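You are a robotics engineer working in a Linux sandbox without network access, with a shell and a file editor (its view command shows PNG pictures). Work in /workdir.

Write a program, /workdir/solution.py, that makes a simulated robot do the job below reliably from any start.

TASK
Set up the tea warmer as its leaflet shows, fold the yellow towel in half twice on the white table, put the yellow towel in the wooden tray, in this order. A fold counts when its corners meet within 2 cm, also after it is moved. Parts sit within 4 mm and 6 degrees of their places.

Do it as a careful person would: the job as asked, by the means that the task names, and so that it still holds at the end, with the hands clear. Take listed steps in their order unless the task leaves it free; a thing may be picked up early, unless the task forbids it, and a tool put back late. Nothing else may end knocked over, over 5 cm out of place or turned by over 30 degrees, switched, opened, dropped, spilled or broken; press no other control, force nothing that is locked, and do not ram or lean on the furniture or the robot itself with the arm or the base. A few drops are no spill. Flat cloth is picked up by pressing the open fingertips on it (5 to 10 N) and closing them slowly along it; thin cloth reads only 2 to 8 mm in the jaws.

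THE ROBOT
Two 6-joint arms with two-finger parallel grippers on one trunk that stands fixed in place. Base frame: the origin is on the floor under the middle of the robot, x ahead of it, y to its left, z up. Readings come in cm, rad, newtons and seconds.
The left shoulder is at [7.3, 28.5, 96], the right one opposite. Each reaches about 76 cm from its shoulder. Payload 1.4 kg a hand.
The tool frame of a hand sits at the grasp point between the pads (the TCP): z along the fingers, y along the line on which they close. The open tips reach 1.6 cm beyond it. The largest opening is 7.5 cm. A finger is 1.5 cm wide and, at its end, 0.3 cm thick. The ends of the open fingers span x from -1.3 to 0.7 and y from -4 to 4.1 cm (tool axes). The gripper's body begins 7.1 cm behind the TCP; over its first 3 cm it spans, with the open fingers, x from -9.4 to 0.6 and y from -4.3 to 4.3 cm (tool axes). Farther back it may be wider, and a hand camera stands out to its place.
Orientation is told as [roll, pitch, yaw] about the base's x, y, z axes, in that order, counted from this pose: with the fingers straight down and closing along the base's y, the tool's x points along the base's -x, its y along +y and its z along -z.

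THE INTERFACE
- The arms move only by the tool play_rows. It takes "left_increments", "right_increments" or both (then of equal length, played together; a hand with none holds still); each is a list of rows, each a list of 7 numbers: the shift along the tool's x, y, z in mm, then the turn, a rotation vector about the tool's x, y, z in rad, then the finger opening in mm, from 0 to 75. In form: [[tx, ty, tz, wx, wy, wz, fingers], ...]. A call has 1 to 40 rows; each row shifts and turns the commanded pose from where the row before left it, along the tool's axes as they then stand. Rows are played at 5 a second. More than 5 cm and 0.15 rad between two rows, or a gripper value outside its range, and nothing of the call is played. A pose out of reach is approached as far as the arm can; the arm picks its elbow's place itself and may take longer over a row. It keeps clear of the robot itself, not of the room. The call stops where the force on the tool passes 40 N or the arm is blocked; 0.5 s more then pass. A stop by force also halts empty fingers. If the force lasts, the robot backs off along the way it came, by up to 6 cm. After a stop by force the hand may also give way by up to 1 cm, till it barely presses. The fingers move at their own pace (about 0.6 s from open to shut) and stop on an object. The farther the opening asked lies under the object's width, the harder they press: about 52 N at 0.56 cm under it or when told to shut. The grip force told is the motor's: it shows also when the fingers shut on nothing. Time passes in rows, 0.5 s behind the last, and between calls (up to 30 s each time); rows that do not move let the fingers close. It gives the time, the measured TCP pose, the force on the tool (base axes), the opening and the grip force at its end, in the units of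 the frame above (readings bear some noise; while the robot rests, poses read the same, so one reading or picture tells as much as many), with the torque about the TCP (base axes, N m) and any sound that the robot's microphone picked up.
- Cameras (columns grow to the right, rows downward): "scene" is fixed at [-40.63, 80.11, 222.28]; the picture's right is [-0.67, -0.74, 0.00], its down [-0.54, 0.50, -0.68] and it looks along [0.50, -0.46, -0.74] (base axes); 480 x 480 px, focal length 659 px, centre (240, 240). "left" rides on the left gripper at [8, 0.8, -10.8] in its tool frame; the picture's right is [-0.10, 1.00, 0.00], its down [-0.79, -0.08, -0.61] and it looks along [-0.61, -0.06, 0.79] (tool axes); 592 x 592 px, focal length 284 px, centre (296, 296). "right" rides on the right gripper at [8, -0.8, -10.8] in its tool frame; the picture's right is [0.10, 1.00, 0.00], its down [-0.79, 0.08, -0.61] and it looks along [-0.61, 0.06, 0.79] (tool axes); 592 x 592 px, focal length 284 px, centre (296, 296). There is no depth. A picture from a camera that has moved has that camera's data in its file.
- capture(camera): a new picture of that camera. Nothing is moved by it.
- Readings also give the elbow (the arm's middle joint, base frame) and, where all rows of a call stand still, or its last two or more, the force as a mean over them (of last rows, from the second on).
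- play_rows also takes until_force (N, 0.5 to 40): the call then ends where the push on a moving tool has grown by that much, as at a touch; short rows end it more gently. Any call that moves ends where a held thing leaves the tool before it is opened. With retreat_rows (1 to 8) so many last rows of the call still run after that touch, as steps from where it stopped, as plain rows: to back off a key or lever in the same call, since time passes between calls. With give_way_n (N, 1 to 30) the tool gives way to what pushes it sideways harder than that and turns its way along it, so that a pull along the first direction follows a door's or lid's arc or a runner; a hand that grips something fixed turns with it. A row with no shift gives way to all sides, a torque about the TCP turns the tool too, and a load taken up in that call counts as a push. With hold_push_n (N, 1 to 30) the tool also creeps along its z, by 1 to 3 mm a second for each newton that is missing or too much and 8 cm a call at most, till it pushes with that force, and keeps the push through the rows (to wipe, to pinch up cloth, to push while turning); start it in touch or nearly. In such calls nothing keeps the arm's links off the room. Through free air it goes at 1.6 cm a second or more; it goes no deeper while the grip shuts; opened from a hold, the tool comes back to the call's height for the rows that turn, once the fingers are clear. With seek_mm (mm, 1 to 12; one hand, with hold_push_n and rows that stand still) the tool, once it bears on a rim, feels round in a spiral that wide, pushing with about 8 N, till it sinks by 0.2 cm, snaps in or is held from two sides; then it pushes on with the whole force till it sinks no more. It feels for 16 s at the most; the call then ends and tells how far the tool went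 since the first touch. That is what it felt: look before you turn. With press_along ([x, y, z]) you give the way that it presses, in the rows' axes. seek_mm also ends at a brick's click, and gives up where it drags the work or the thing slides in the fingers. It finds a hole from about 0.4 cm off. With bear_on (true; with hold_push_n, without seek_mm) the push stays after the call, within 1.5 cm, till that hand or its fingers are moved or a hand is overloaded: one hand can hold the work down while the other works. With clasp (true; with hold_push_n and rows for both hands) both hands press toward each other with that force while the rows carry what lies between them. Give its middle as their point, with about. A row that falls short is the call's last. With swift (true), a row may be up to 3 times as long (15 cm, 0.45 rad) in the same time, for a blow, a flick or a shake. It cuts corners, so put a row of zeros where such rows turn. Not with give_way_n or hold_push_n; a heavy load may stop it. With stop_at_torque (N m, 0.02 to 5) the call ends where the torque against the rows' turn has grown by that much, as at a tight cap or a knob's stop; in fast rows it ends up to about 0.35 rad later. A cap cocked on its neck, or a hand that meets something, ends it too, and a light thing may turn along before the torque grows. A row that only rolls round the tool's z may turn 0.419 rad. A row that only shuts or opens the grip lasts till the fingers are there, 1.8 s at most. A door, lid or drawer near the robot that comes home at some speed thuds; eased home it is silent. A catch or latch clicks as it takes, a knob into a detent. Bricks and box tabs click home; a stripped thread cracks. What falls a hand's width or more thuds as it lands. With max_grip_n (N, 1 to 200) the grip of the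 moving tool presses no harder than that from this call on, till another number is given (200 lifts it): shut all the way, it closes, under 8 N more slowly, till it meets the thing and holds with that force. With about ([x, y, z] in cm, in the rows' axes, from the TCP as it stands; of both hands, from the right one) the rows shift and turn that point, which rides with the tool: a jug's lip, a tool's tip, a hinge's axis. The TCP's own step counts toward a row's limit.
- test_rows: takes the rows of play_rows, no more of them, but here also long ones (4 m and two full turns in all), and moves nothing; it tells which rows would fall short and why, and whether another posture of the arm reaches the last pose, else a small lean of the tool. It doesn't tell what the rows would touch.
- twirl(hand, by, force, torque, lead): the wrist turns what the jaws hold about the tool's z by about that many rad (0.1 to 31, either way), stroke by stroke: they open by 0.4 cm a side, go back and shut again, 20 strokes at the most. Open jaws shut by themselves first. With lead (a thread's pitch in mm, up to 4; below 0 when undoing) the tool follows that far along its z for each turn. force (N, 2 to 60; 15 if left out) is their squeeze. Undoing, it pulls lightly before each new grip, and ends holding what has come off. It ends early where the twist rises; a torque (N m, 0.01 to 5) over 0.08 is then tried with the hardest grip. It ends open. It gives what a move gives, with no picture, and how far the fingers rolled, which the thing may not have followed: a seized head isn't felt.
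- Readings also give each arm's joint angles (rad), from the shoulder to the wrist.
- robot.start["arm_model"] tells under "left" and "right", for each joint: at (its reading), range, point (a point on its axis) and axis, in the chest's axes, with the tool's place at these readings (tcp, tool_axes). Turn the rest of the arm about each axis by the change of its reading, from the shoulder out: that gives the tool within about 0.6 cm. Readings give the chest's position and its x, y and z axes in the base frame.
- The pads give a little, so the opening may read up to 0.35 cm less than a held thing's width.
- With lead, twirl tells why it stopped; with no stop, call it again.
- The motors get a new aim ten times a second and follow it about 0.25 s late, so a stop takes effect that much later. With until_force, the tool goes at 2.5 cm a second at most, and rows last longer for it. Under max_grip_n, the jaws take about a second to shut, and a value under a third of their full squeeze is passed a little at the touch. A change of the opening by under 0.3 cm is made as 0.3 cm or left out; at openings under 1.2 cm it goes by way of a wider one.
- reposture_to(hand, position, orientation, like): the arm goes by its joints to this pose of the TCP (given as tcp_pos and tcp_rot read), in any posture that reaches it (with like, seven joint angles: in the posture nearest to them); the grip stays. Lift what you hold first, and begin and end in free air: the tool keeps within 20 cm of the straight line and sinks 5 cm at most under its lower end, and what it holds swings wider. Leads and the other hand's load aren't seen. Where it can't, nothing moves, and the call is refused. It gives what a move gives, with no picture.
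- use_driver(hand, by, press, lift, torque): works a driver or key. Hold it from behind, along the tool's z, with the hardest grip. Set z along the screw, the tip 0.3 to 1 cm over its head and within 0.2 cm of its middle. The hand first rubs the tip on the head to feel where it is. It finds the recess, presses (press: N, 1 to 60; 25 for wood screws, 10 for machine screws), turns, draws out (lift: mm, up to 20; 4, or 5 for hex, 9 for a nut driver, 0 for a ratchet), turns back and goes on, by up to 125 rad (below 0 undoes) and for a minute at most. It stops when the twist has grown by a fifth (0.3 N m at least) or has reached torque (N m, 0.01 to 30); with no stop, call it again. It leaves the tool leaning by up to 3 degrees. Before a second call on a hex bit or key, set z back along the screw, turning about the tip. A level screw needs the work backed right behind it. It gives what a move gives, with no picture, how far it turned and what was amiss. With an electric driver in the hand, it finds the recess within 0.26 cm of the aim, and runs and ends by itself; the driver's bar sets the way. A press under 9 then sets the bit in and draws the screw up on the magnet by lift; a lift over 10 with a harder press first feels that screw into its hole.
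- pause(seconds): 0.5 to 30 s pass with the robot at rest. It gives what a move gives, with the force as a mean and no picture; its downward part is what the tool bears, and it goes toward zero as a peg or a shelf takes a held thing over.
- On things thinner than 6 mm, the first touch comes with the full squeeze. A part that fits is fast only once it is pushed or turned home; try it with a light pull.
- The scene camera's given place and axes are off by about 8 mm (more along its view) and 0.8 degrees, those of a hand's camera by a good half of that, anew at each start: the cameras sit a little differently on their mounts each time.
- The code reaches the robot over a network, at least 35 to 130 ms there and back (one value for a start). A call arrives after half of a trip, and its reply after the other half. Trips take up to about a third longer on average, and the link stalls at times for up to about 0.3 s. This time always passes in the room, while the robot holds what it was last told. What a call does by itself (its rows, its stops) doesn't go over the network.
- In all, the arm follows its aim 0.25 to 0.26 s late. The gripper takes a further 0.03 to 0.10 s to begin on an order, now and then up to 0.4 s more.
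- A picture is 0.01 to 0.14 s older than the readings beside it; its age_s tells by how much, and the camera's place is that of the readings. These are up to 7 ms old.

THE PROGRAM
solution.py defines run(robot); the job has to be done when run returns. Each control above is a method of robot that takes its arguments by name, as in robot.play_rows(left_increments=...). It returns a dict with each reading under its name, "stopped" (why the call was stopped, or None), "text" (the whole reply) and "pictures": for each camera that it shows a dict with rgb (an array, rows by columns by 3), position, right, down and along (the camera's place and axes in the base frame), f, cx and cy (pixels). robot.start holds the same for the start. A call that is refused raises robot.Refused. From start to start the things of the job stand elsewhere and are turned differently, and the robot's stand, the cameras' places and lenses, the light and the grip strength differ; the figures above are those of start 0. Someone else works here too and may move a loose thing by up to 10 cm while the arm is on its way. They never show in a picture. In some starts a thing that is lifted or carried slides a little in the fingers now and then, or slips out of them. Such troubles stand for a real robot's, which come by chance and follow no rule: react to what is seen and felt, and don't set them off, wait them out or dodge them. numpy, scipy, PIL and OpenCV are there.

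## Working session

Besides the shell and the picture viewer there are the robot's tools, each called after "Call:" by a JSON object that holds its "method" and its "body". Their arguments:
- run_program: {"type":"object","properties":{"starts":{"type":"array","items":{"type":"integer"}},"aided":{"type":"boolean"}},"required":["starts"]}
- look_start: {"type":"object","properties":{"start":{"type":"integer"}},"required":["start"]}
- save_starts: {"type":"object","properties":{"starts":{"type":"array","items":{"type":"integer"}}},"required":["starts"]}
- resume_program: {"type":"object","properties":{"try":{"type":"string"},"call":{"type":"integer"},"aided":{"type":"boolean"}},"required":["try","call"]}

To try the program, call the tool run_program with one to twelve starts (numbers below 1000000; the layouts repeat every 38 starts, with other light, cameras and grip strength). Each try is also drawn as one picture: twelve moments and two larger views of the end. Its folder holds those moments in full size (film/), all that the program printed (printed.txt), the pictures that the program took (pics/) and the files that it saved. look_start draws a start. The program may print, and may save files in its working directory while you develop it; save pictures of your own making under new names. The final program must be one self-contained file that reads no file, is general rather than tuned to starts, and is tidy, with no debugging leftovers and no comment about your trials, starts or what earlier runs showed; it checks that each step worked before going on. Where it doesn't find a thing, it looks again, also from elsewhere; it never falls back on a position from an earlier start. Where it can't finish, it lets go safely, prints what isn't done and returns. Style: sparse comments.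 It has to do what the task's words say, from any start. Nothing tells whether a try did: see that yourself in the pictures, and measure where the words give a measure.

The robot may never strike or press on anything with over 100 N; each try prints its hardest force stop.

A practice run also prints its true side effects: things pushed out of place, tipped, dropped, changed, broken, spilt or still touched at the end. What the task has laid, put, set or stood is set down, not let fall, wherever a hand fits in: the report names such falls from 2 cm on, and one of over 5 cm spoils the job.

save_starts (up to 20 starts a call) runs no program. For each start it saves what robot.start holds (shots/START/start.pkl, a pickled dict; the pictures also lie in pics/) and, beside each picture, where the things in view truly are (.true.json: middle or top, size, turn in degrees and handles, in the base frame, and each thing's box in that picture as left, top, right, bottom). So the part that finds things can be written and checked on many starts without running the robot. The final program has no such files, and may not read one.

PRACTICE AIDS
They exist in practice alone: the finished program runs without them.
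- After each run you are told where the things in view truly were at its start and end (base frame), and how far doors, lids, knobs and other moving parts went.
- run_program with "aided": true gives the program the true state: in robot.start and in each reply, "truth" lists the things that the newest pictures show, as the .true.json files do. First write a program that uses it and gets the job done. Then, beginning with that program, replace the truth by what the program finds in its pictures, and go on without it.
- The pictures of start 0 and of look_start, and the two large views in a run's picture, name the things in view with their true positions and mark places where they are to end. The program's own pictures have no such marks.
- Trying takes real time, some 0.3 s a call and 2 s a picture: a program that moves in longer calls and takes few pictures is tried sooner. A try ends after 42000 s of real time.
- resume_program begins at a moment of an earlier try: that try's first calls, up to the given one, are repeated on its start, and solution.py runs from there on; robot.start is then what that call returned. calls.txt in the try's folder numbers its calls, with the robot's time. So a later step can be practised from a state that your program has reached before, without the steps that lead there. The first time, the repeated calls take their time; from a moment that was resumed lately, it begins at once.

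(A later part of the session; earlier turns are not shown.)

Call:
{"method": "run_program", "body": {"starts": [44,84,90,93,63,64,73,74,75,96,38,42], "aided": true}}

```text
start 44: the program ran to its end; ended at 541 s after 409 calls; force stops 0; side effects: none; picture: runs/097_start44/film.png
truly, at the start (base frame, cm): green tea warmer middle [49.0, -29.5, 76.5], turned -45.0 degrees; tealight middle [36.2, -63.8, 74.8], turned 31.0 degrees; cross grate middle [34.0, -43.0, 74.6], turned -45.0 degrees; green teapot middle [48.0, -51.3, 78.4], turned -180.0 degrees; ginger piece middle [30.5, -33.8, 74.8], turned -55.0 degrees; steel infuser middle [48.0, -40.5, 77.0], turned -90.0 degrees; blooming tea ball middle [32.3, -24.4, 76.0], turned -113.0 degrees; green teapot lid middle [32.8, -55.5, 75.9], turned -96.0 degrees; yellow towel middle [46.5, -2.1, 74.1], its own corners [[30.4, 16.2, 74.2], [31.6, -20.0, 74.3], [61.7, -19.9, 74.1], [60.5, 16.4, 74.1]], 100% lying open; white table top [51.5, -13.0, 74.0], turned -90.0 degrees; towel tray top [41.7, 28.1, 74.5], turned 3.0 degrees; little dish middle [32.3, -24.4, 74.6], turned -113.0 degrees; wooden tray middle [41.7, 28.1, 75.2], turned 3.0 degrees
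truly, at the end (base frame, cm): green tea warmer middle [49.0, -29.5, 76.5], turned -45.0 degrees; tealight middle [49.0, -29.5, 75.4], turned 51.0 degrees; cross grate middle [48.9, -29.6, 78.8], turned -45.0 degrees; green teapot middle [48.8, -29.7, 83.8], turned -134.0 degrees; green teapot lid middle [48.9, -29.5, 89.6], turned -76.0 degrees; yellow towel middle [41.3, 28.2, 74.9], its own corners [[33.2, 20.2, 75.3], [33.8, 20.6, 74.6], [33.0, 20.6, 74.7], [33.4, 20.0, 75.0]], 28% lying open; white table top [51.5, -13.0, 74.0], turned -90.0 degrees; towel tray top [41.7, 28.2, 74.5], turned 2.0 degrees; little dish middle [32.3, -24.4, 74.6], turned -113.0 degrees; wooden tray middle [41.7, 28.2, 75.2], turned 2.0 degrees; teapot leaflet middle [68.9, -43.0, 85.4], turned -90.0 degrees

start 84: the program ran to its end; ended at 550 s after 398 calls; force stops 0; side effects: none; picture: runs/097_start84/film.png
truly, at the start (base frame, cm): green tea warmer middle [59.0, -29.5, 76.5], turned -45.0 degrees; tealight middle [46.9, -35.2, 74.8], turned -94.0 degrees; cross grate middle [44.0, -43.0, 74.6], turned -45.0 degrees; green teapot middle [59.1, -52.1, 78.4], turned -179.0 degrees; ginger piece middle [39.8, -36.9, 74.8], turned -99.0 degrees; steel infuser middle [58.0, -40.5, 77.0], turned -90.0 degrees; blooming tea ball middle [40.7, -27.6, 76.0], turned -101.0 degrees; green teapot lid middle [41.6, -58.0, 75.9], turned -88.0 degrees; yellow towel middle [56.5, -2.1, 74.1], its own corners [[40.4, 16.2, 74.2], [41.6, -20.0, 74.3], [71.7, -19.9, 74.1], [70.5, 16.4, 74.1]], 100% lying open; white table top [61.5, -13.0, 74.0], turned -90.0 degrees; towel tray top [57.9, 28.1, 74.5], turned 2.0 degrees; little dish middle [40.7, -27.6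, 74.6], turned -101.0 degrees
truly, at the end (base frame, cm): green tea warmer middle [59.0, -29.5, 76.5], turned -45.0 degrees; tealight middle [59.1, -29.4, 75.4], turned -65.0 degrees; cross grate middle [58.9, -29.4, 78.8], turned -45.0 degrees; green teapot middle [58.7, -29.3, 83.8], turned 134.0 degrees; green teapot lid middle [59.1, -29.5, 89.6], turned -68.0 degrees; yellow towel middle [56.7, 28.1, 75.0], its own corners [[49.0, 19.6, 75.3], [49.3, 20.0, 74.6], [48.6, 20.2, 74.8], [48.7, 20.4, 75.0]], 27% lying open; towel tray top [57.9, 28.2, 74.5], turned 2.0 degrees; little dish middle [40.7, -27.6, 74.6], turned -101.0 degrees; wooden tray middle [57.9, 28.2, 75.2], turned 2.0 degrees

start 90: the program ran to its end; ended at 549 s after 393 calls; force stops 0; side effects: none; picture: runs/097_start90/film.png
truly, at the start (base frame, cm): green tea warmer middle [59.0, -34.5, 76.5], turned -45.0 degrees; tealight middle [46.3, -37.3, 74.8], turned -87.0 degrees; cross grate middle [43.6, -50.5, 74.6], turned -55.0 degrees; green teapot middle [58.9, -57.0, 78.4], turned 180.0 degrees; ginger piece middle [39.8, -37.5, 74.8], turned -94.0 degrees; steel infuser middle [61.5, -45.6, 77.0], turned -91.0 degrees; blooming tea ball middle [43.3, -29.8, 76.0], turned -103.0 degrees; green teapot lid middle [43.6, -65.8, 75.9], turned -176.0 degrees; yellow towel middle [56.5, -7.1, 74.1], its own corners [[40.4, 11.2, 74.2], [41.6, -25.0, 74.3], [71.7, -24.9, 74.1], [70.5, 11.4, 74.1]], 100% lying open; white table top [61.5, -18.0, 74.0], turned -90.0 degrees; towel tray top [56.5, 23.5, 74.5], turned 0.0 degrees; little dish middle [43.3, -29.8, 74.6], turned -103.0 degrees; wooden tray middle [56.5, 23.5, 75.2], turned 0.0 degrees
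truly, at the end (base frame, cm): green tea warmer middle [59.0, -34.5, 76.5], turned -45.0 degrees; tealight middle [59.1, -34.5, 75.4], turned -87.0 degrees; cross grate middle [58.9, -34.5, 78.8], turned -45.0 degrees; green teapot middle [58.9, -34.6, 83.8], turned -135.0 degrees; steel infuser middle [58.9, -34.5, 85.4], turned -132.0 degrees; green teapot lid middle [59.1, -34.5, 89.6], turned -156.0 degrees; yellow towel middle [55.7, 23.6, 74.9], its own corners [[46.8, 16.8, 75.3], [47.8, 16.3, 74.6], [47.1, 16.4, 74.7], [46.8, 16.5, 75.0]], 27% lying open; white table top [61.5, -18.0, 74.0], turned -90.0 degrees; towel tray top [56.4, 23.3, 74.5], turned 1.0 degrees; little dish middle [43.3, -29.8, 74.6], turned -103.0 degrees; wooden tray middle [56.4, 23.3, 75.2], turned 1.0 degrees

start 93: the program ran to its end; ended at 519 s after 393 calls; force stops 0; side effects: none; picture: runs/097_start93/film.png
truly, at the start (base frame, cm): green tea warmer middle [49.0, -24.5, 76.5], turned -45.0 degrees; tealight middle [36.2, -28.6, 74.8], turned -100.0 degrees; cross grate middle [31.8, -36.2, 74.6], turned -49.0 degrees; green teapot middle [48.9, -47.0, 78.4], turned 180.0 degrees; ginger piece middle [40.6, -36.6, 74.8], turned -94.0 degrees; steel infuser middle [48.0, -35.9, 77.0], turned -90.0 degrees; blooming tea ball middle [34.3, -20.2, 76.0], turned -91.0 degrees; green teapot lid middle [34.2, -53.6, 75.9], turned -82.0 degrees; yellow towel middle [46.5, 2.9, 74.1], its own corners [[30.4, 21.2, 74.2], [31.6, -15.0, 74.3], [61.7, -14.9, 74.1], [60.5, 21.4, 74.1]], 100% lying open; white table top [51.5, -8.0, 74.0], turned -90.0 degrees; towel tray top [49.0, 33.2, 74.5], turned 2.0 degrees; little dish middle [34.3, -20.2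, 74.6], turned -91.0 degrees; teapot leaflet middle [68.9, -38.0, 85.4], turned -90.0 degrees; wooden tray middle [49.0, 33.2, 75.2], turned 2.0 degrees
truly, at the end (base frame, cm): green tea warmer middle [49.0, -24.5, 76.5], turned -45.0 degrees; tealight middle [49.0, -24.6, 75.4], turned -140.0 degrees; cross grate middle [48.9, -24.5, 78.8], turned -45.0 degrees; green teapot middle [49.0, -24.4, 83.8], turned -134.0 degrees; yellow towel middle [48.2, 33.4, 75.0], its own corners [[40.5, 25.0, 75.2], [40.6, 26.0, 74.6], [39.9, 26.2, 74.7], [40.5, 25.3, 74.9]], 27% lying open; white table top [51.5, -8.0, 74.0], turned -90.0 degrees; towel tray top [48.7, 33.1, 74.5], turned 2.0 degrees; little dish middle [34.3, -20.2, 74.6], turned -91.0 degrees; wooden tray middle [48.7, 33.1, 75.2], turned 2.0 degrees; lower tree half middle [40.5, -76.1, 78.7], turned -90.0 degrees; teapot leaflet middle [68.9, -38.0, 85.4], turned -90.0 degrees

start 63: the program ran to its end; ended at 541 s after 386 calls; force stops 0; side effects: none; picture: runs/097_start63/film.png
truly, at the start (base frame, cm): green tea warmer middle [49.0, -19.5, 76.5], turned -45.0 degrees; tealight middle [32.9, -24.7, 74.8], turned -106.0 degrees; cross grate middle [32.4, -32.1, 74.6], turned -38.0 degrees; green teapot middle [48.9, -42.0, 78.4], turned 180.0 degrees; ginger piece middle [44.6, -53.3, 74.8], turned -104.0 degrees; steel infuser middle [50.6, -31.0, 77.0], turned -87.0 degrees; blooming tea ball middle [30.7, -16.9, 76.0], turned -85.0 degrees; green teapot lid middle [27.8, -50.5, 75.9], turned -32.0 degrees; yellow towel middle [46.5, 7.9, 74.1], its own corners [[30.4, 26.2, 74.2], [31.6, -10.0, 74.3], [61.7, -9.9, 74.1], [60.5, 26.4, 74.1]], 100% lying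 open; white table top [51.5, -3.0, 74.0], turned -90.0 degrees; towel tray top [46.3, 38.0, 74.5], turned -3.0 degrees; little dish middle [30.7, -16.9, 74.6], turned -85.0 degrees; teapot leaflet middle [68.9, -33.0, 85.4], turned -90.0 degrees; wooden tray middle [46.3, 38.0, 75.2], turned -3.0 degrees
truly, at the end (base frame, cm): green tea warmer middle [49.0, -19.5, 76.5], turned -45.0 degrees; tealight middle [48.9, -19.5, 75.4], turned -96.0 degrees; cross grate middle [48.9, -19.4, 78.8], turned -45.0 degrees; green teapot middle [49.0, -19.6, 83.8], turned -135.0 degrees; green teapot lid middle [49.0, -19.4, 89.6], turned -2.0 degrees; yellow towel middle [46.6, 38.2, 75.0], its own corners [[38.4, 30.0, 75.3], [38.9, 30.5, 74.6], [38.1, 30.8, 74.8], [38.7, 30.8, 75.0]], 26% lying open; white table top [51.5, -3.0, 74.0], turned -90.0 degrees; towel tray top [46.4, 38.1, 74.5], turned -3.0 degrees; wooden tray middle [46.4, 38.1, 75.2], turned -3.0 degrees; little dish middle [30.7, -16.9, 74.6], turned -85.0 degrees; lower tree half middle [40.5, -71.1, 78.7], turned -90.0 degrees; gingerbread fence middle [35.5, -75.5, 76.9], turned -90.0 degrees; gingerbread roof middle [26.5, -75.5, 75.2], turned 0.0 degrees

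start 64: the program ran to its end; ended at 233 s after 191 calls; force stops 0; side effects: none; picture: runs/097_start64/film.png
truly, at the start (base frame, cm): green tea warmer middle [56.6, -32.8, 76.5], turned -90.0 degrees; tealight middle [44.8, -34.7, 74.8], turned 80.0 degrees; cross grate middle [37.5, -50.4, 74.6], turned -46.0 degrees; green teapot middle [53.9, -57.0, 78.4], turned 180.0 degrees; ginger piece middle [43.0, -27.4, 74.8], turned 122.0 degrees; steel infuser middle [58.2, -44.5, 77.0], turned -84.0 degrees; blooming tea ball middle [36.4, -35.4, 76.0], turned -115.0 degrees; green teapot lid middle [37.9, -66.0, 75.9], turned -155.0 degrees; yellow towel middle [51.5, -7.1, 74.1], its own corners [[35.4, 11.2, 74.2], [36.6, -25.0, 74.3], [66.7, -24.9, 74.1], [65.5, 11.4, 74.1]], 100% lying open; white table top [56.5, -18.0, 74.0], turned -90.0 degrees; towel tray top [54.1, 23.6, 74.5], turned 0.0 degrees; little dish middle [36.4, -35.4, 74.6], turned -115.0 degrees; wooden tray middle [54.1, 23.6, 75.2], turned 0.0 degrees
truly, at the end (base frame, cm): green tea warmer middle [56.6, -32.8, 76.5], turned -90.0 degrees; tealight middle [56.5, -32.9, 75.4], turned 80.0 degrees; cross grate middle [56.5, -32.9, 78.8], turned -91.0 degrees; green teapot middle [56.6, -32.7, 83.8], turned 180.0 degrees; ginger piece middle [56.5, -32.9, 80.7], turned 122.0 degrees; steel infuser middle [59.0, -56.2, 76.9], turned -142.0 degrees; blooming tea ball middle [36.4, -35.4, 76.0], turned -115.0 degrees; green teapot lid middle [37.9, -66.0, 75.9], turned -155.0 degrees; yellow towel middle [51.5, -7.1, 74.1], its own corners [[35.4, 11.2, 74.2], [36.6, -25.0, 74.3], [66.7, -24.9, 74.1], [65.5, 11.4, 74.1]], 100% lying open; white table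 top [56.5, -18.0, 74.0], turned -90.0 degrees; little dish middle [36.4, -35.4, 74.6], turned -115.0 degrees; wooden tray middle [54.1, 23.6, 75.2], turned 0.0 degrees
Stopped: cannot find the infuser. Not done: set up the tea warmer; fold the towel in half; fold it in half again; put the towel in the tray; make sure that the tea warmer still stands.

start 73: the program ran to its end; ended at 548 s after 401 calls; force stops 0; side effects: none; picture: runs/097_start73/film.png
truly, at the start (base frame, cm): green tea warmer middle [54.0, -24.5, 76.5], turned -45.0 degrees; tealight middle [41.3, -26.9, 74.8], turned -91.0 degrees; cross grate middle [38.3, -36.2, 74.6], turned -37.0 degrees; green teapot middle [53.9, -47.0, 78.4], turned 180.0 degrees; ginger piece middle [35.2, -51.6, 74.8], turned -122.0 degrees; steel infuser middle [55.6, -36.3, 77.0], turned -86.0 degrees; blooming tea ball middle [37.4, -18.9, 76.0], turned -83.0 degrees; green teapot lid middle [50.5, -58.1, 75.9], turned 168.0 degrees; yellow towel middle [51.5, 2.9, 74.1], its own corners [[35.4, 21.2, 74.2], [36.6, -15.0, 74.3], [66.7, -14.9, 74.1], [65.5, 21.4, 74.1]], 100% lying open; white table top [56.5, -8.0, 74.0], turned -90.0 degrees; towel tray top [51.5, 33.5, 74.5], turned 0.0 degrees; little dish middle [37.4, -18.9, 74.6], turned -83.0 degrees; teapot leaflet middle [73.9, -38.0, 85.4], turned -90.0 degrees; wooden tray middle [51.5, 33.5, 75.2], turned 0.0 degrees
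truly, at the end (base frame, cm): green tea warmer middle [54.0, -24.5, 76.5], turned -45.0 degrees; tealight middle [54.0, -24.5, 75.4], turned -62.0 degrees; cross grate middle [54.0, -24.4, 78.8], turned -45.0 degrees; green teapot middle [53.9, -24.4, 83.8], turned -134.0 degrees; green teapot lid middle [54.2, -24.5, 89.6], turned 177.0 degrees; yellow towel middle [51.1, 33.9, 75.0], its own corners [[43.3, 25.4, 75.3], [43.7, 26.0, 74.6], [42.9, 26.3, 74.8], [43.3, 26.4, 75.0]], 26% lying open; white table top [56.5, -8.0, 74.0], turned -90.0 degrees; towel tray top [51.5, 33.4, 74.5], turned 0.0 degrees; little dish middle [37.4, -18.9, 74.6], turned -83.0 degrees; wooden tray middle [51.5, 33.4, 75.2], turned 0.0 degrees

start 74: the program ran to its end; ended at 553 s after 399 calls; force stops 0; side effects: none; picture: runs/097_start74/film.png
truly, at the start (base frame, cm): green tea warmer middle [49.0, -24.5, 76.5], turned -45.0 degrees; tealight middle [36.9, -28.2, 74.8], turned -84.0 degrees; cross grate middle [32.0, -41.7, 74.6], turned -48.0 degrees; green teapot middle [51.9, -51.5, 78.4], turned 82.0 degrees; ginger piece middle [31.6, -27.0, 74.8], turned -76.0 degrees; steel infuser middle [48.5, -35.6, 77.0], turned -89.0 degrees; blooming tea ball middle [33.2, -20.1, 76.0], turned -82.0 degrees; green teapot lid middle [32.7, -57.7, 75.9], turned -88.0 degrees; yellow towel middle [46.5, 2.9, 74.1], its own corners [[30.4, 21.2, 74.2], [31.6, -15.0, 74.3], [61.7, -14.9, 74.1], [60.5, 21.4, 74.1]], 100% lying open; white table top [51.5, -8.0, 74.0], turned -90.0 degrees; towel tray top [44.3, 32.8, 74.5], turned 2.0 degrees; little dish middle [33.2, -20.1, 74.6], turned -82.0 degrees; lower tree half middle [40.5, -76.1,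 78.7], turned -90.0 degrees; wooden tray middle [44.3, 32.8, 75.2], turned 2.0 degrees; gingerbread roof middle [26.5, -80.5, 75.2], turned 0.0 degrees; gingerbread fence middle [35.5, -80.5, 76.9], turned -90.0 degrees
truly, at the end (base frame, cm): green tea warmer middle [49.0, -24.5, 76.5], turned -45.0 degrees; tealight middle [49.1, -24.5, 75.4], turned -83.0 degrees; cross grate middle [49.0, -24.6, 78.8], turned -45.0 degrees; green teapot middle [49.1, -24.4, 83.8], turned -135.0 degrees; green teapot lid middle [49.3, -24.3, 89.6], turned -68.0 degrees; yellow towel middle [43.0, 33.4, 75.0], its own corners [[34.7, 25.4, 75.2], [35.4, 25.7, 74.6], [34.7, 25.9, 74.8], [35.1, 26.0, 75.0]], 26% lying open; white table top [51.5, -8.0, 74.0], turned -90.0 degrees; towel tray top [44.3, 32.9, 74.5], turned 2.0 degrees; wooden tray middle [44.3, 32.9, 75.2], turned 2.0 degrees; little dish middle [33.2, -20.1, 74.6], turned -82.0 degrees; lower tree half middle [40.5, -76.1, 78.7], turned -90.0 degrees; teapot leaflet middle [68.9, -38.0, 85.4], turned -90.0 degrees

start 75: the program ran to its end; ended at 534 s after 415 calls; force stops 0; side effects: none; picture: runs/097_start75/film.png
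truly, at the start (base frame, cm): green tea warmer middle [49.0, -24.5, 76.5], turned -45.0 degrees; tealight middle [36.5, -27.2, 74.8], turned -87.0 degrees; cross grate middle [33.4, -37.1, 74.6], turned -43.0 degrees; green teapot middle [47.8, -51.9, 78.4], turned 175.0 degrees; ginger piece middle [40.4, -39.7, 74.8], turned -78.0 degrees; steel infuser middle [49.0, -37.2, 77.0], turned -119.0 degrees; blooming tea ball middle [35.0, -19.3, 76.0], turned -110.0 degrees; green teapot lid middle [31.8, -54.4, 75.9], turned 176.0 degrees; yellow towel middle [46.5, 2.9, 74.1], its own corners [[30.4, 21.2, 74.2], [31.6, -15.0, 74.3], [61.7, -14.9, 74.1], [60.5, 21.4, 74.1]], 100% lying open; white table top [51.5, -8.0, 74.0], turned -90.0 degrees; towel tray top [47.6, 33.2, 74.5], turned 0.0 degrees; little dish middle [35.0, -19.3, 74.6], turned -110.0 degrees; wooden tray middle [47.6, 33.2, 75.2], turned 0.0 degrees; teapot leaflet middle [68.9, -38.0, 85.4], turned -90.0 degrees
truly, at the end (base frame, cm): green tea warmer middle [49.0, -24.5, 76.5], turned -45.0 degrees; tealight middle [49.2, -24.4, 75.6], turned -86.0 degrees; cross grate middle [48.9, -24.5, 78.8], turned -45.0 degrees; green teapot middle [49.0, -24.6, 83.8], turned -134.0 degrees; yellow towel middle [46.7, 33.7, 75.0], its own corners [[38.4, 26.1, 75.3], [39.0, 26.1, 74.6], [38.3, 26.2, 74.7], [38.3, 26.4, 75.0]], 26% lying open; white table top [51.5, -8.0, 74.0], turned -90.0 degrees; towel tray top [47.6, 33.1, 74.5], turned 1.0 degrees; wooden tray middle [47.6, 33.1, 75.2], turned 1.0 degrees; little dish middle [35.0, -19.3, 74.6], turned -110.0 degrees; lower tree half middle [40.5, -76.1, 78.7], turned -90.0 degrees; teapot leaflet middle [68.9, -38.0, 85.4], turned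 -90.0 degrees

start 96: the program ran to its end; ended at 494 s after 381 calls; force stops 0; side effects: none; picture: runs/097_start96/film.png
truly, at the start (base frame, cm): green tea warmer middle [49.0, -24.5, 76.5], turned -45.0 degrees; tealight middle [35.3, -28.1, 74.8], turned -85.0 degrees; cross grate middle [33.1, -36.5, 74.6], turned -46.0 degrees; green teapot middle [48.5, -47.7, 78.4], turned 175.0 degrees; ginger piece middle [28.9, -22.1, 74.8], turned -73.0 degrees; steel infuser middle [48.0, -35.5, 77.0], turned -90.0 degrees; blooming tea ball middle [35.6, -18.7, 76.0], turned -88.0 degrees; green teapot lid middle [31.8, -56.0, 75.9], turned -143.0 degrees; yellow towel middle [46.5, 2.9, 74.1], its own corners [[30.4, 21.2, 74.2], [31.6, -15.0, 74.3], [61.7, -14.9, 74.1], [60.5, 21.4, 74.1]], 100% lying open; white table top [51.5, -8.0, 74.0], turned -90.0 degrees; towel tray top [45.2, 33.5, 74.5], turned 1.0 degrees; little dish middle [35.6, -18.7, 74.6], turned -88.0 degrees; lower tree half middle [40.5, -76.1, 78.7], turned -90.0 degrees; gingerbread roof middle [26.5, -80.5, 75.2], turned 0.0 degrees; gingerbread fence middle [35.5, -80.5, 76.9], turned -90.0 degrees; gingerbread wall middle [45.5, -80.5, 78.4], turned -90.0 degrees
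truly, at the end (base frame, cm): green tea warmer middle [49.0, -24.5, 76.5], turned -45.0 degrees; tealight middle [48.9, -24.6, 75.4], turned -75.0 degrees; cross grate middle [49.0, -24.5, 78.8], turned -45.0 degrees; green teapot middle [49.0, -24.5, 83.8], turned -134.0 degrees; green teapot lid middle [48.9, -24.5, 89.6], turned -123.0 degrees; yellow towel middle [44.7, 33.7, 75.0], its own corners [[36.6, 26.0, 75.3], [36.9, 25.6, 74.6], [35.8, 26.3, 74.7], [36.6, 26.9, 75.0]], 28% lying open; white table top [51.5, -8.0, 74.0], turned -90.0 degrees; towel tray top [45.3, 33.5, 74.5], turned 1.0 degrees; wooden tray middle [45.3, 33.5, 75.2], turned 1.0 degrees; little dish middle [35.6, -18.7, 74.6], turned -88.0 degrees; lower tree half middle [40.5, -76.1, 78.7], turned -90.0 degrees; teapot leaflet middle [68.9, -38.0, 85.4], turned -90.0 degrees

start 38: the program ran to its end; ended at 568 s after 425 calls; force stops 0; side effects: none; picture: runs/097_start38/film.png
truly, at the start (base frame, cm): green tea warmer middle [54.0, -29.5, 76.5], turned -45.0 degrees; tealight middle [42.5, -33.0, 74.8], turned -90.0 degrees; cross grate middle [36.8, -40.8, 74.6], turned -44.0 degrees; green teapot middle [51.0, -53.8, 78.4], turned 178.0 degrees; ginger piece middle [42.6, -41.6, 74.8], turned -91.0 degrees; steel infuser middle [55.2, -42.9, 77.0], turned -95.0 degrees; blooming tea ball middle [38.7, -25.1, 76.0], turned -98.0 degrees; green teapot lid middle [35.3, -60.5, 75.9], turned 89.0 degrees; yellow towel middle [51.5, -2.1, 74.1], its own corners [[35.4, 16.2, 74.2], [36.6, -20.0, 74.3], [66.7, -19.9, 74.1], [65.5, 16.4, 74.1]], 100% lying open; white table top [56.5, -13.0, 74.0], turned -90.0 degrees; towel tray top [52.2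, 27.4, 74.5], turned 0.0 degrees; little dish middle [38.7, -25.1, 74.6], turned -98.0 degrees; wooden tray middle [52.2, 27.4, 75.2], turned 0.0 degrees; gingerbread roof middle [31.5, -85.5, 75.2], turned 0.0 degrees; lower tree half middle [45.5, -81.1, 78.7], turned -90.0 degrees; gingerbread fence middle [40.5, -85.5, 76.9], turned -90.0 degrees
truly, at the end (base frame, cm): green tea warmer middle [54.0, -29.5, 76.5], turned -45.0 degrees; tealight middle [53.9, -29.4, 75.4], turned -110.0 degrees; cross grate middle [53.9, -29.6, 78.8], turned -45.0 degrees; green teapot middle [53.8, -29.7, 83.8], turned -134.0 degrees; green teapot lid middle [54.0, -29.4, 89.6], turned 109.0 degrees; yellow towel middle [52.1, 27.6, 74.9], its own corners [[43.9, 20.1, 75.3], [44.3, 20.2, 74.6], [43.8, 20.2, 74.7], [43.8, 19.9, 75.0]], 28% lying open; white table top [56.5, -13.0, 74.0], turned -90.0 degrees; towel tray top [52.2, 27.5, 74.5], turned -1.0 degrees; little dish middle [38.7, -25.1, 74.6], turned -98.0 degrees; wooden tray middle [52.2, 27.5, 75.2], turned -1.0 degrees

start 42: the program ran to its end; ended at 518 s after 395 calls; force stops 0; side effects: none; picture: runs/097_start42/film.png
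truly, at the start (base frame, cm): green tea warmer middle [54.0, -14.5, 76.5], turned -45.0 degrees; tealight middle [41.6, -17.5, 74.8], turned -96.0 degrees; cross grate middle [37.8, -30.6, 74.6], turned -51.0 degrees; green teapot middle [53.9, -37.0, 78.4], turned 180.0 degrees; ginger piece middle [36.6, -18.6, 74.8], turned -87.0 degrees; steel infuser middle [56.0, -26.6, 77.0], turned -89.0 degrees; blooming tea ball middle [38.9, -8.6, 76.0], turned -93.0 degrees; green teapot lid middle [37.6, -45.8, 75.9], turned -163.0 degrees; yellow towel middle [51.5, 12.9, 74.1], its own corners [[35.4, 31.2, 74.2], [36.6, -5.0, 74.3], [66.7, -4.9, 74.1], [65.5, 31.4, 74.1]], 100% lying open; white table top [56.5, 2.0, 74.0], turned -90.0 degrees; towel tray top [54.6, 43.7, 74.5], turned -1.0 degrees; little dish middle [38.9, -8.6, 74.6], turned -93.0 degrees; teapot leaflet middle [73.9, -28.0, 85.4], turned -90.0 degrees
truly, at the end (base frame, cm): green tea warmer middle [54.0, -14.5, 76.5], turned -45.0 degrees; tealight middle [54.0, -14.6, 75.4], turned -96.0 degrees; cross grate middle [53.9, -14.5, 78.8], turned -45.0 degrees; green teapot middle [54.0, -14.5, 83.8], turned -135.0 degrees; green teapot lid middle [54.1, -14.5, 89.6], turned -143.0 degrees; yellow towel middle [56.2, 44.6, 75.0], its own corners [[49.2, 35.7, 75.3], [49.4, 35.7, 74.6], [48.8, 35.9, 74.8], [49.4, 36.6, 75.0]], 27% lying open; white table top [56.5, 2.0, 74.0], turned -90.0 degrees; towel tray top [54.6, 43.6, 74.5], turned -1.0 degrees; wooden tray middle [54.6, 43.6, 75.2], turned -1.0 degrees; lower tree half middle [45.5, -66.1, 78.7], turned -90.0 degrees; gingerbread roof middle [31.5, -70.5, 75.2], turned 0.0 degrees; gingerbread fence middle [40.5, -70.5, 76.9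], turned -90.0 degrees; little dish middle [38.9, -8.6, 74.6], turned -93.0 degrees; gingerbread wall middle [50.5, -70.5, 78.4], turned -90.0 degrees; biscuit rack middle [48.0, -70.5, 74.8], turned -90.0 degrees; pointed tree half middle [45.5, -74.9, 79.0], turned -90.0 degrees
```

```bash
cd /workdir && for d in runs/097_*; do echo "== $d"; grep -E "^RESULT (fold1|fold2|end |overhang)|^!|SLIPPED|LOST|doubt|Failed|drawn \[|   back" $d/dev.txt | sed 's/^RESULT //; s/  */ /g' | cut -c1-150 | head -14; done; python tools/seats.py 097
```

```text
== runs/097_start38
 LOST teapot [ 51.07 -54.32] [ 53.76 -58.01]
 LOST teapot [ 53.73 -58.03] [ 56.38 -62.42]
 doubt {'warmer': np.float64(0.16), 'teapot': np.float64(0.05), 'infuser': np.float64(0.97)}
 drawn [ 0.01 -0.26] 0.0 [0.06 0.05 0.57 0. 0.74]
 back [-0.01 0.14 0.74 0. 0.31]
 drawn [ 0.01 -0.26] 0.0 [-0.03 0.11 0.02 0. 0.99]
 back [-0.06 0.07 -0.06 0. 0.16]
 drawn [ 0.01 -0.26] 0.12 [-0.04 0.19 0.61 0. 0.23]
 back [-0.05 0.21 0.67 0. 0.22]
fold1 # 343 0-3 [ 0. 0.7 -1.8] 1-2 [-0.1 0.4] top 3.6
overhang 3.9 4.07 [0.3 0. ] 0.89 back 7.1
fold2 # 372 0-3 [-0.1 0. 0.3] 1-2 [-0.1 0.5] flap [ 0.5 -0.25] max 1.0 top 2.4
end # 417 0-3 [0.1 0.2 0.3] 1-2 [0.5 0. ] flap [-0.2 -0.2] max 0.8 top 3.0
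 doubt {'teapot': np.float64(0.0), 'lid': np.float64(0.07), 'tray': np.float64(0.62)}
== runs/097_start42
fold1 # 306 0-3 [ 0. 0.6 -2.1] 1-2 [0.1 0.5] top 3.4
overhang 3.9 4.5 [ 0.2 -0.5] 0.79 back 7.0
fold2 # 344 0-3 [ 0. -0.5 0.3] 1-2 [0.2 0.6] flap [-0.3 0.25] max 0.9 top 3.2
end # 387 0-3 [-0.2 -0.9 0.3] 1-2 [ 0.6 -0.2] flap [0.2 0.35] max 1.0 top 3.2
== runs/097_start44
 drawn [ 0.24 -0.01] 0.0 [-0.16 -0. 0.39 0. 0.15]
 back [-0.16 -0. 0.38 0. 0.16]
 drawn [ 0.24 -0.01] 0.04 [-0.19 -0.01 0.07 0. 0.1 ]
 back [-0.19 -0.03 0.18 0. 0.18]
fold1 # 320 0-3 [-0.2 0.1 -2. ] 1-2 [-0.4 0.5] top 3.0
overhang 3.9 4.12 [-0.05 -0.05] 0.83 back 6.4
fold2 # 358 0-3 [-0.1 -0.3 0.3] 1-2 [-0.4 0.6] flap [ 0.75 -0.05] max 1.2 top 2.9
end # 401 0-3 [-0.2 0.2 0.3] 1-2 [0.8 0. ] flap [-0.1 -0.5] max 1.0 top 3.5
== runs/097_start63
fold1 # 294 0-3 [ 0.1 1.3 -2.1] 1-2 [0.3 0.7] top 3.9
overhang 3.9 4.31 [ 0.3 -0.3] 0.86 back 7.4
fold2 # 333 0-3 [ 0. -0.4 0.3] 1-2 [0.3 0.7] flap [0.35 0.05] max 0.9 top 2.7
end # 378 0-3 [-0.3 -0.8 0.3] 1-2 [ 0.8 -0.3] flap [ 0.05 -0.25] max 1.0 top 3.1
== runs/097_start64
 SLIPPED infuser [ 1.87 -11.84 8.65 0. 8.7 ]
 raise Failed('cannot find the ' + ', '.join(thing.name for thing in self.missing()))
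<run_path>.Failed: cannot find the infuser
== runs/097_start73
fold1 # 309 0-3 [-0.1 1.5 -2.1] 1-2 [0.3 0.6] top 3.9
overhang 3.9 4.23 [ 0.55 -0.25] 0.72 back 6.8
fold2 # 347 0-3 [-0.2 -0.5 0.4] 1-2 [0.2 0.6] flap [ 0. -0.05] max 1.1 top 2.7
end # 393 0-3 [ 0. -1. 0.3] 1-2 [ 0.8 -0.3] flap [-0. -0.25] max 1.1 top 2.8
== runs/097_start74
fold1 # 306 0-3 [-0.1 0.8 -2.4] 1-2 [-0.2 0.6] top 3.7
overhang 3.9 3.78 [0. 0.25] 0.88 back 7.5
fold2 # 345 0-3 [ 0. -0.5 0.3] 1-2 [-0.2 0.7] flap [ 0.5 -0. ] max 1.1 top 2.7
end # 391 0-3 [-0.4 -0.6 0.2] 1-2 [ 0.7 -0.2] flap [-0.15 -0.1 ] max 1.0 top 3.2
== runs/097_start75
 SLIPPED grate [-12.69 -10.46 4.77 1.49 0.44]
 SLIPPED grate [-15.75 -12.45 4.37 2.48 0.24]
 LOST grate [ 32.68 -37.32] None
fold1 # 337 0-3 [ 0. 0.3 -1.8] 1-2 [0. 0.6] top 3.5
overhang 3.9 4.13 [-0.1 -0.1] 0.83 back 7.0
fold2 # 365 0-3 [-0.1 0. 0.4] 1-2 [0.1 0.7] flap [ 0.1 -0.25] max 1.0 top 2.9
end # 407 0-3 [ 0.1 -0.3 0.3] 1-2 [ 0.7 -0.1] flap [-0.3 0.1] max 0.9 top 3.5
== runs/097_start84
 doubt {'warmer': np.float64(0.11), 'teapot': np.float64(0.02), 'lid': np.float64(0.14), 'tealight': np.float64(0.0), 'ball': np.float64(0.05), 'ginge
fold1 # 317 0-3 [-0.3 1.3 -2.2] 1-2 [0. 0.7] top 3.7
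overhang 3.9 3.89 [0.25 0.15] 0.53 back 7.3
fold2 # 346 0-3 [-0.4 -0.3 0.3] 1-2 [0. 0.7] flap [ 0.1 -0.3] max 1.1 top 2.8
end # 390 0-3 [ 0.3 -0.8 0.3] 1-2 [ 0.7 -0.2] flap [-0.1 -0.1] max 0.9 top 3.5
== runs/097_start90
 drawn [0.33 0.05] 0.25 [-0.26 0.03 0.14 0. 0.22]
 back [-0.25 0. 0.34 0. 0.18]
fold1 # 310 0-3 [-0.1 1.2 -1.8] 1-2 [-0.1 0.6] top 3.9
overhang 3.9 4.2 [ 0.2 -0.15] 0.88 back 7.2
fold2 # 338 0-3 [-0.1 -0.1 0.3] 1-2 [-0.1 0.6] flap [-0.2 -0.55] max 1.2 top 2.5
end # 385 0-3 [0. 0.3 0.3] 1-2 [ 0.7 -0.1] flap [-0.65 0.3 ] max 1.3 top 2.7
== runs/097_start93
fold1 # 309 0-3 [-0.2 1.2 -2. ] 1-2 [0.1 0.6] top 3.9
overhang 3.9 3.94 [0.8 0.1] 0.56 back 7.1
fold2 # 338 0-3 [-0.2 -0.2 0.3] 1-2 [0.1 0.7] flap [0.75 0.25] max 1.2 top 2.9
end # 385 0-3 [ 0. -0.3 0.3] 1-2 [ 0.7 -0.2] flap [ 0.25 -0.95] max 1.4 top 3.4
== runs/097_start96
fold1 # 293 0-3 [ 0. 1.4 -2.2] 1-2 [0.2 0.8] top 4.0
overhang 3.9 4.3 [ 0. -0.25] 0.84 back 7.1
fold2 # 330 0-3 [ 0.1 -0.4 0.3] 1-2 [0.3 0.9] flap [-0.2 0.25] max 1.0 top 2.5
end # 373 0-3 [ 0. -0.9 0.3] 1-2 [ 1.1 -0.7] flap [0.25 0.5 ] max 1.4 top 3.9
097_start38 pot -0.10 -0.10 |inf hov  0.06  0.10 dn  0.20 -0.02  1.11 pl  0.06 -0.18 T  0.10 -0.20 T2  0.00  0.00 |lid dn  0.05  0.05 pl  0.05  0.08 T  0.00  0.10
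097_start42 pot  0.10  0.10 |inf hov -0.04 -0.03 dn  0.20  0.06  0.84 pl  0.10  0.06 T  0.10  0.00 T2  0.10  0.00 |lid dn  0.02 -0.09 pl  0.14 -0.02 T  0.10  0.00
097_start44 pot -0.10 -0.10 |inf hov  0.10  0.04 dn  0.18  0.00  0.78 pl  0.10  0.06 T  0.20  0.00 T2  0.00  0.00 |lid dn -0.09 -0.00 pl -0.10 -0.01 T -0.10  0.00
097_start63 pot  0.10  0.00 |inf hov  0.10  0.06 dn -0.06  0.07  0.77 pl -0.14  0.01 T -0.10  0.00 T2 -0.10  0.00 |lid dn  0.11  0.02 pl  0.11  0.08 T  0.00  0.10
097_start73 pot  0.00  0.20 |inf hov  0.02 -0.01 dn -0.01  0.06  1.10 pl  0.03  0.06 T  0.10  0.10 T2  0.10  0.10 |lid dn  0.17 -0.05 pl  0.18 -0.01 T  0.20  0.00
097_start74 pot  0.20  0.20 |inf hov  0.11 -0.01 dn  0.22  0.05  0.74 pl  0.07  0.01 T  0.30  0.10 T2  0.30  0.10 |lid dn -0.18  0.03 pl -0.18  0.04 T  0.30  0.20
097_start75 pot  0.10  0.00 |inf hov -0.02 -0.06 dn  0.11  0.05  0.85 pl -0.09 -0.01 T -0.10  0.00 T2 -0.10  0.00 |lid dn  0.04  0.15 pl  0.03  0.16 T  0.00  0.20
097_start84 pot -0.20  0.10 |inf hov  0.02 -0.01 dn  0.08  0.10  1.23 pl  0.10 -0.02 T  0.10  0.00 T2  0.10  0.00 |lid dn  0.06  0.05 pl  0.05  0.05 T  0.10  0.00
097_start90 pot  0.00  0.00 |inf hov -0.05  0.09 dn  0.30 -0.04  0.86 pl  0.30  0.07 T  0.30  0.00 T2 -0.10  0.00 |lid dn  0.10 -0.01 pl  0.09  0.01 T  0.10  0.00
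097_start93 pot  0.10  0.20 |inf hov -0.01  0.02 dn -0.14 -0.11  0.78 pl -0.25 -0.10 T  0.00  0.00 T2  0.00  0.00 |lid dn -0.04 -0.12 pl  0.00 -0.11 T  0.00 -0.10
097_start96 pot  0.10  0.10 |inf hov -0.01  0.04 dn  0.06  0.04  0.79 pl -0.14  0.04 T  0.10  0.10 T2  0.10  0.10 |lid dn  0.13 -0.04 pl  0.01  0.01 T -0.10  0.00
mean        pot  0.03  0.06 |inf hov  0.03  0.02 dn  0.10  0.02  0.90 pl  0.01  0.00 T  0.10  0.01 T2  0.04  0.03 |lid dn  0.03 -0.00 pl  0.03  0.03 T  0.05  0.05
```

```bash
cd /workdir && grep -n "== step infuser" runs/097_start64/dev.txt; sed -n '/== step infuser/,$p' runs/097_start64/dev.txt | cut -c1-200 | head -90
```

```text
265:== step infuser
== step infuser
   plan infuser 8.12 [40.  0. 35.] 
  #134 test_rows {'right_increments': [[29.528421062266847, -119.27004917486157, 89.02811620652423, -0.40440521485303704, -0.02556779566691278, -0.5672239083937181, 15.0], [18.680845822050085, -2.3792
  #135 t149 r n13 [ 58.43 -44.57  87.34] [  3. -35.  39.] F [-4.5, 2.4, -1.0] w 7.48 0.0    2.2s
   travel right [ 57.74 -44.79  86.9 ] 40 height 93.9 miss [-0.29  0.1  -0.49]
  #136 capture {'camera': 'right'} 1.0s
     met warme:0.95/108 grate:0.78/40 teapo:0.65/162 teali:1.00/6 infus:0.90/160  
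  #137 t150 r n4 [ 57.87 -44.41  83.31] [  4. -35.  38.] F [-1.4, 1.1, -0.6] w 7.48 0.1    1.1s
  #138 capture {'camera': 'right'} 0.7s
     met warme:0.92/109 grate:0.74/38 teapo:0.86/105 infus:0.89/149  
  #139 t151 r n2 [ 58.13 -44.54  81.98] [  3. -35.  39.] F [-0.3, -0.1, 1.6] w 7.48 0.1    0.7s
  #140 capture {'camera': 'right'} 0.7s
     met warme:0.91/111 grate:0.67/21 teapo:0.91/64 infus:0.89/149  
  #141 t152 r n2 [ 57.99 -44.55  80.68] [  4. -35.  39.] F [-2.3, 1.7, 0.9] w 7.48 0.0    0.8s
  #142 capture {'camera': 'right'} 0.7s
     met warme:0.94/109 grate:0.83/18 teapo:0.90/50 infus:0.91/138  
   at grip [ 0.01 -0.17  0.05]
  #143 t155 r n3 [ 58.02 -44.58  80.49] [  4. -35.  39.] F [0.3, -1.2, 0.3] w 6.28 16.8 {'max_grip_n': 20}   1.9s
   gripped 6.28
  #144 capture {'camera': 'right'} 0.7s
     met warme:0.94/100 grate:0.75/16 teapo:0.89/47 infus:0.88/133  
  #145 t156 r n4 [ 57.79 -44.45  81.73] [  5. -34.  38.] F [-0.9, -0.2, -0.7] w 6.28 16.3    1.4s
  #146 capture {'camera': 'right'} 0.6s
     met warme:0.97/93 grate:0.58/19 teapo:0.89/61 infus:0.86/133  
  #147 t159 r n17 [ 57.42 -44.16  97.28] [ -5. -39.  44.] F [2.7, -0.2, 0.7] w 4.24 0.1  stopped in row 7 (right hand): the held thing left the tool; the commanded   2.4s
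   SLIPPED infuser [  1.87 -11.84   8.65   0.     8.7 ]
  #148 t161 r n5 [ 57.24 -43.96 104.29] [-11. -42.  48.] F [-3.3, 1.5, -1.0] w 1.84 0.0    1.0s
  #149 t164 r n15 [ 36.26 -36.    98.35] [  2. -12.   0.] F [1.3, 0.2, 0.0] w 0.0 42.8    2.1s
   travel right [ 36. -36.  99.] 0 height 104.7 miss [-0.2   0.24  0.25]
  #150 capture {'camera': 'right'} 0.5s
     met warme:1.00/56 grate:1.00/5 teapo:0.67/24 lid:1.00/33 ball:1.00/33  
  #151 t167 r n7 [ 28.48 -41.16  96.69] [  3.  -2. -10.] F [0.0, -0.8, 0.6] w 0.0 43.1    1.6s
   travel right [ 28. -42.  97.] -10 height 98.9 miss [-0.02 -0.36  0.04]
  #152 capture {'camera': 'right'} 0.6s
     met warme:1.00/37 grate:1.00/6 teapo:0.94/17 lid:1.00/44 ball:0.80/25  
  #153 t170 r n8 [ 29.82 -22.83  95.78] [ 2. -5. 15.] F [0.2, 0.1, 1.3] w 0.0 42.3    1.5s
   travel right [ 30. -22.  96.] 15 height 97.0 miss [ 0.15  0.37 -0.11]
  #154 capture {'camera': 'right'} 0.6s
     met warme:0.95/63 grate:0.78/9 teapo:0.76/86 ball:0.97/31  
  #155 t173 r n10 [ 44.08 -45.67  95.59] [  2. -22. -20.] F [-0.1, 0.8, -0.6] w 0.0 42.7    1.9s
   travel right [ 44. -46.  96.] -20 height 96.1 miss [ 0.21  0.06 -0.11]
  #156 capture {'camera': 'right'} 0.6s
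     met warme:0.96/91 grate:0.86/14 teapo:0.97/147 lid:0.95/77 teali:1.00/8  
  #157 t176 r n9 [ 28.2  -57.01  96.07] [  3.  -3. -25.] F [-0.7, 1.4, 1.0] w 0.0 43.2    1.7s
   travel right [ 27. -58.  96.] -25 height 96.2 miss [-0.38 -0.2  -0.13]
  #158 capture {'camera': 'right'} 0.6s
     met warme:0.93/71 grate:0.91/11 teapo:0.97/40 lid:0.90/42 ball:1.00/33  
     cand infuser [ 32.6 -39.   74. ] 0.47 0.29
  #159 t179 r n12 [ 43.72 -22.14  95.25] [  3. -22.  20.] F [-0.1, 0.0, 0.2] w 0.0 43.1    2.1s
   travel right [ 44. -22.  96.] 20 height 96.2 miss [ 0.26 -0.18  0.13]
  #160 capture {'camera': 'right'} 0.9s
     met warme:0.96/101 grate:1.00/8 teapo:0.86/161  
  #161 t183 r n13 [ 24.17 -28.47  94.79] [2. 3. 0.] F [1.0, 0.4, 0.0] w 0.0 43.3    2.4s
   travel right [ 24. -28.  95.] 0 height 95.9 miss [-0.15  0.27  0.09]
  #162 capture {'camera': 'right'} 0.7s
     met warme:1.00/15 lid:1.00/15 ball:1.00/24  
  #163 t186 r n9 [28.24 -7.36 94.59] [ 1. -4. 30.] F [-0.7, -0.9, -0.3] w 0.0 43.2    1.7s
   travel right [28. -6. 95.] 30 height 95.0 miss [-0.16  0.18  0.22]
  #164 capture {'camera': 'right'} 0.7s
     met warme:1.00/36 grate:0.86/7  
  #165 t190 r n16 [ 42.45 -59.32  93.99] [  2. -23. -35.] F [-2.1, 1.6, -1.1] w 0.0 43.5    2.5s
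   travel right [ 42. -60.  94.] -35 height 94.8 miss [ 0.12  0.01 -0.36]
  #166 capture {'camera': 'right'} 1.4s
     met lid:1.00/85  
  #167 t194 r n15 [41.95 -6.56 93.76] [  2. -22.  35.] F [0.6, 0.0, 0.0] w 0.0 42.8    2.3s
   travel right [42. -6. 94.] 35 height 94.3 miss [ 0.03 -0.3  -0.31]
  #168 capture {'camera': 'right'} 0.8s
     met   
  #169 t197 r n11 [ 36.12 -35.76  94.46] [  2. -12.   0.] F [-1.2, -0.1, 1.1] w 0.0 43.2    2.2s
   travel right [ 36. -36.  95.] 0 height 95.0 miss [-0.02 -0.05  0.11]
  #170 capture {'camera': 'right'} 0.8s
     met warme:0.98/52 grate:0.67/6 teapo:0.53/15 lid:1.00/15 ball:1.00/35  
  #171 t199 r n8 [ 28.5  -41.6   92.78] [  3.  -3. -10.] F [1.3, 0.0, 0.6] w 0.0 42.7    1.9s
   travel right [ 28. -42.  93.] -10 height 94.9 miss [-0.07  0.05  0.02]
  #172 capture {'camera': 'right'} 0.8s
     met warme:1.00/31 grate:1.00/6 lid:1.00/50 ball:0.89/28 lost ['teapot']
  #173 t202 r n9 [ 30.16 -22.58  91.72] [ 2. -5. 15.] F [0.0, 0.1, 0.6] w 0.0 43.1    2.0s
   travel right [ 30. -22.  92.] 15 height 93.0 miss [-0.21  0.1  -0.02]
  #174 capture {'camera': 'right'} 1.4s
     met warme:0.97/70 grate:0.88/8 teapo:0.70/30 ball:1.00/34  
     cand infuser [ 33. -33.  74.] 0.53 0.34
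  #175 t206 r n10 [ 44.03 -45.75  91.23] [  1. -22. -19.] F [-0.9, 0.2, -1.2] w 0.0 43.0    2.1s
   travel right [ 44. -46.  92.] -20 height 92.1 miss [0.27 0.14 0.24]
  #176 capture {'camera': 'right'} 0.8s
     met warme:0.98/87 grate:0.58/24 teapo:0.98/153 lid:0.82/62 teali:0.92/12  
  #177 t208 r n9 [ 27.96 -56.86  91.98] [  3.  -3. -25.] F [-0.6, 0.2, 0.4] w 0.0 43.2    1.8s
   travel right [ 27. -58.  92.] -25 height 92.0 miss [-0.1  -0.39 -0.01]
  #178 capture {'camera': 'right'} 0.8s
     met warme:0.92/75 grate:0.81/16 teapo:1.00/8 lid:0.97/40 ball:0.98/43  
     cand infuser [ 32.2 -39.4  74. ] 0.52 0.36
```

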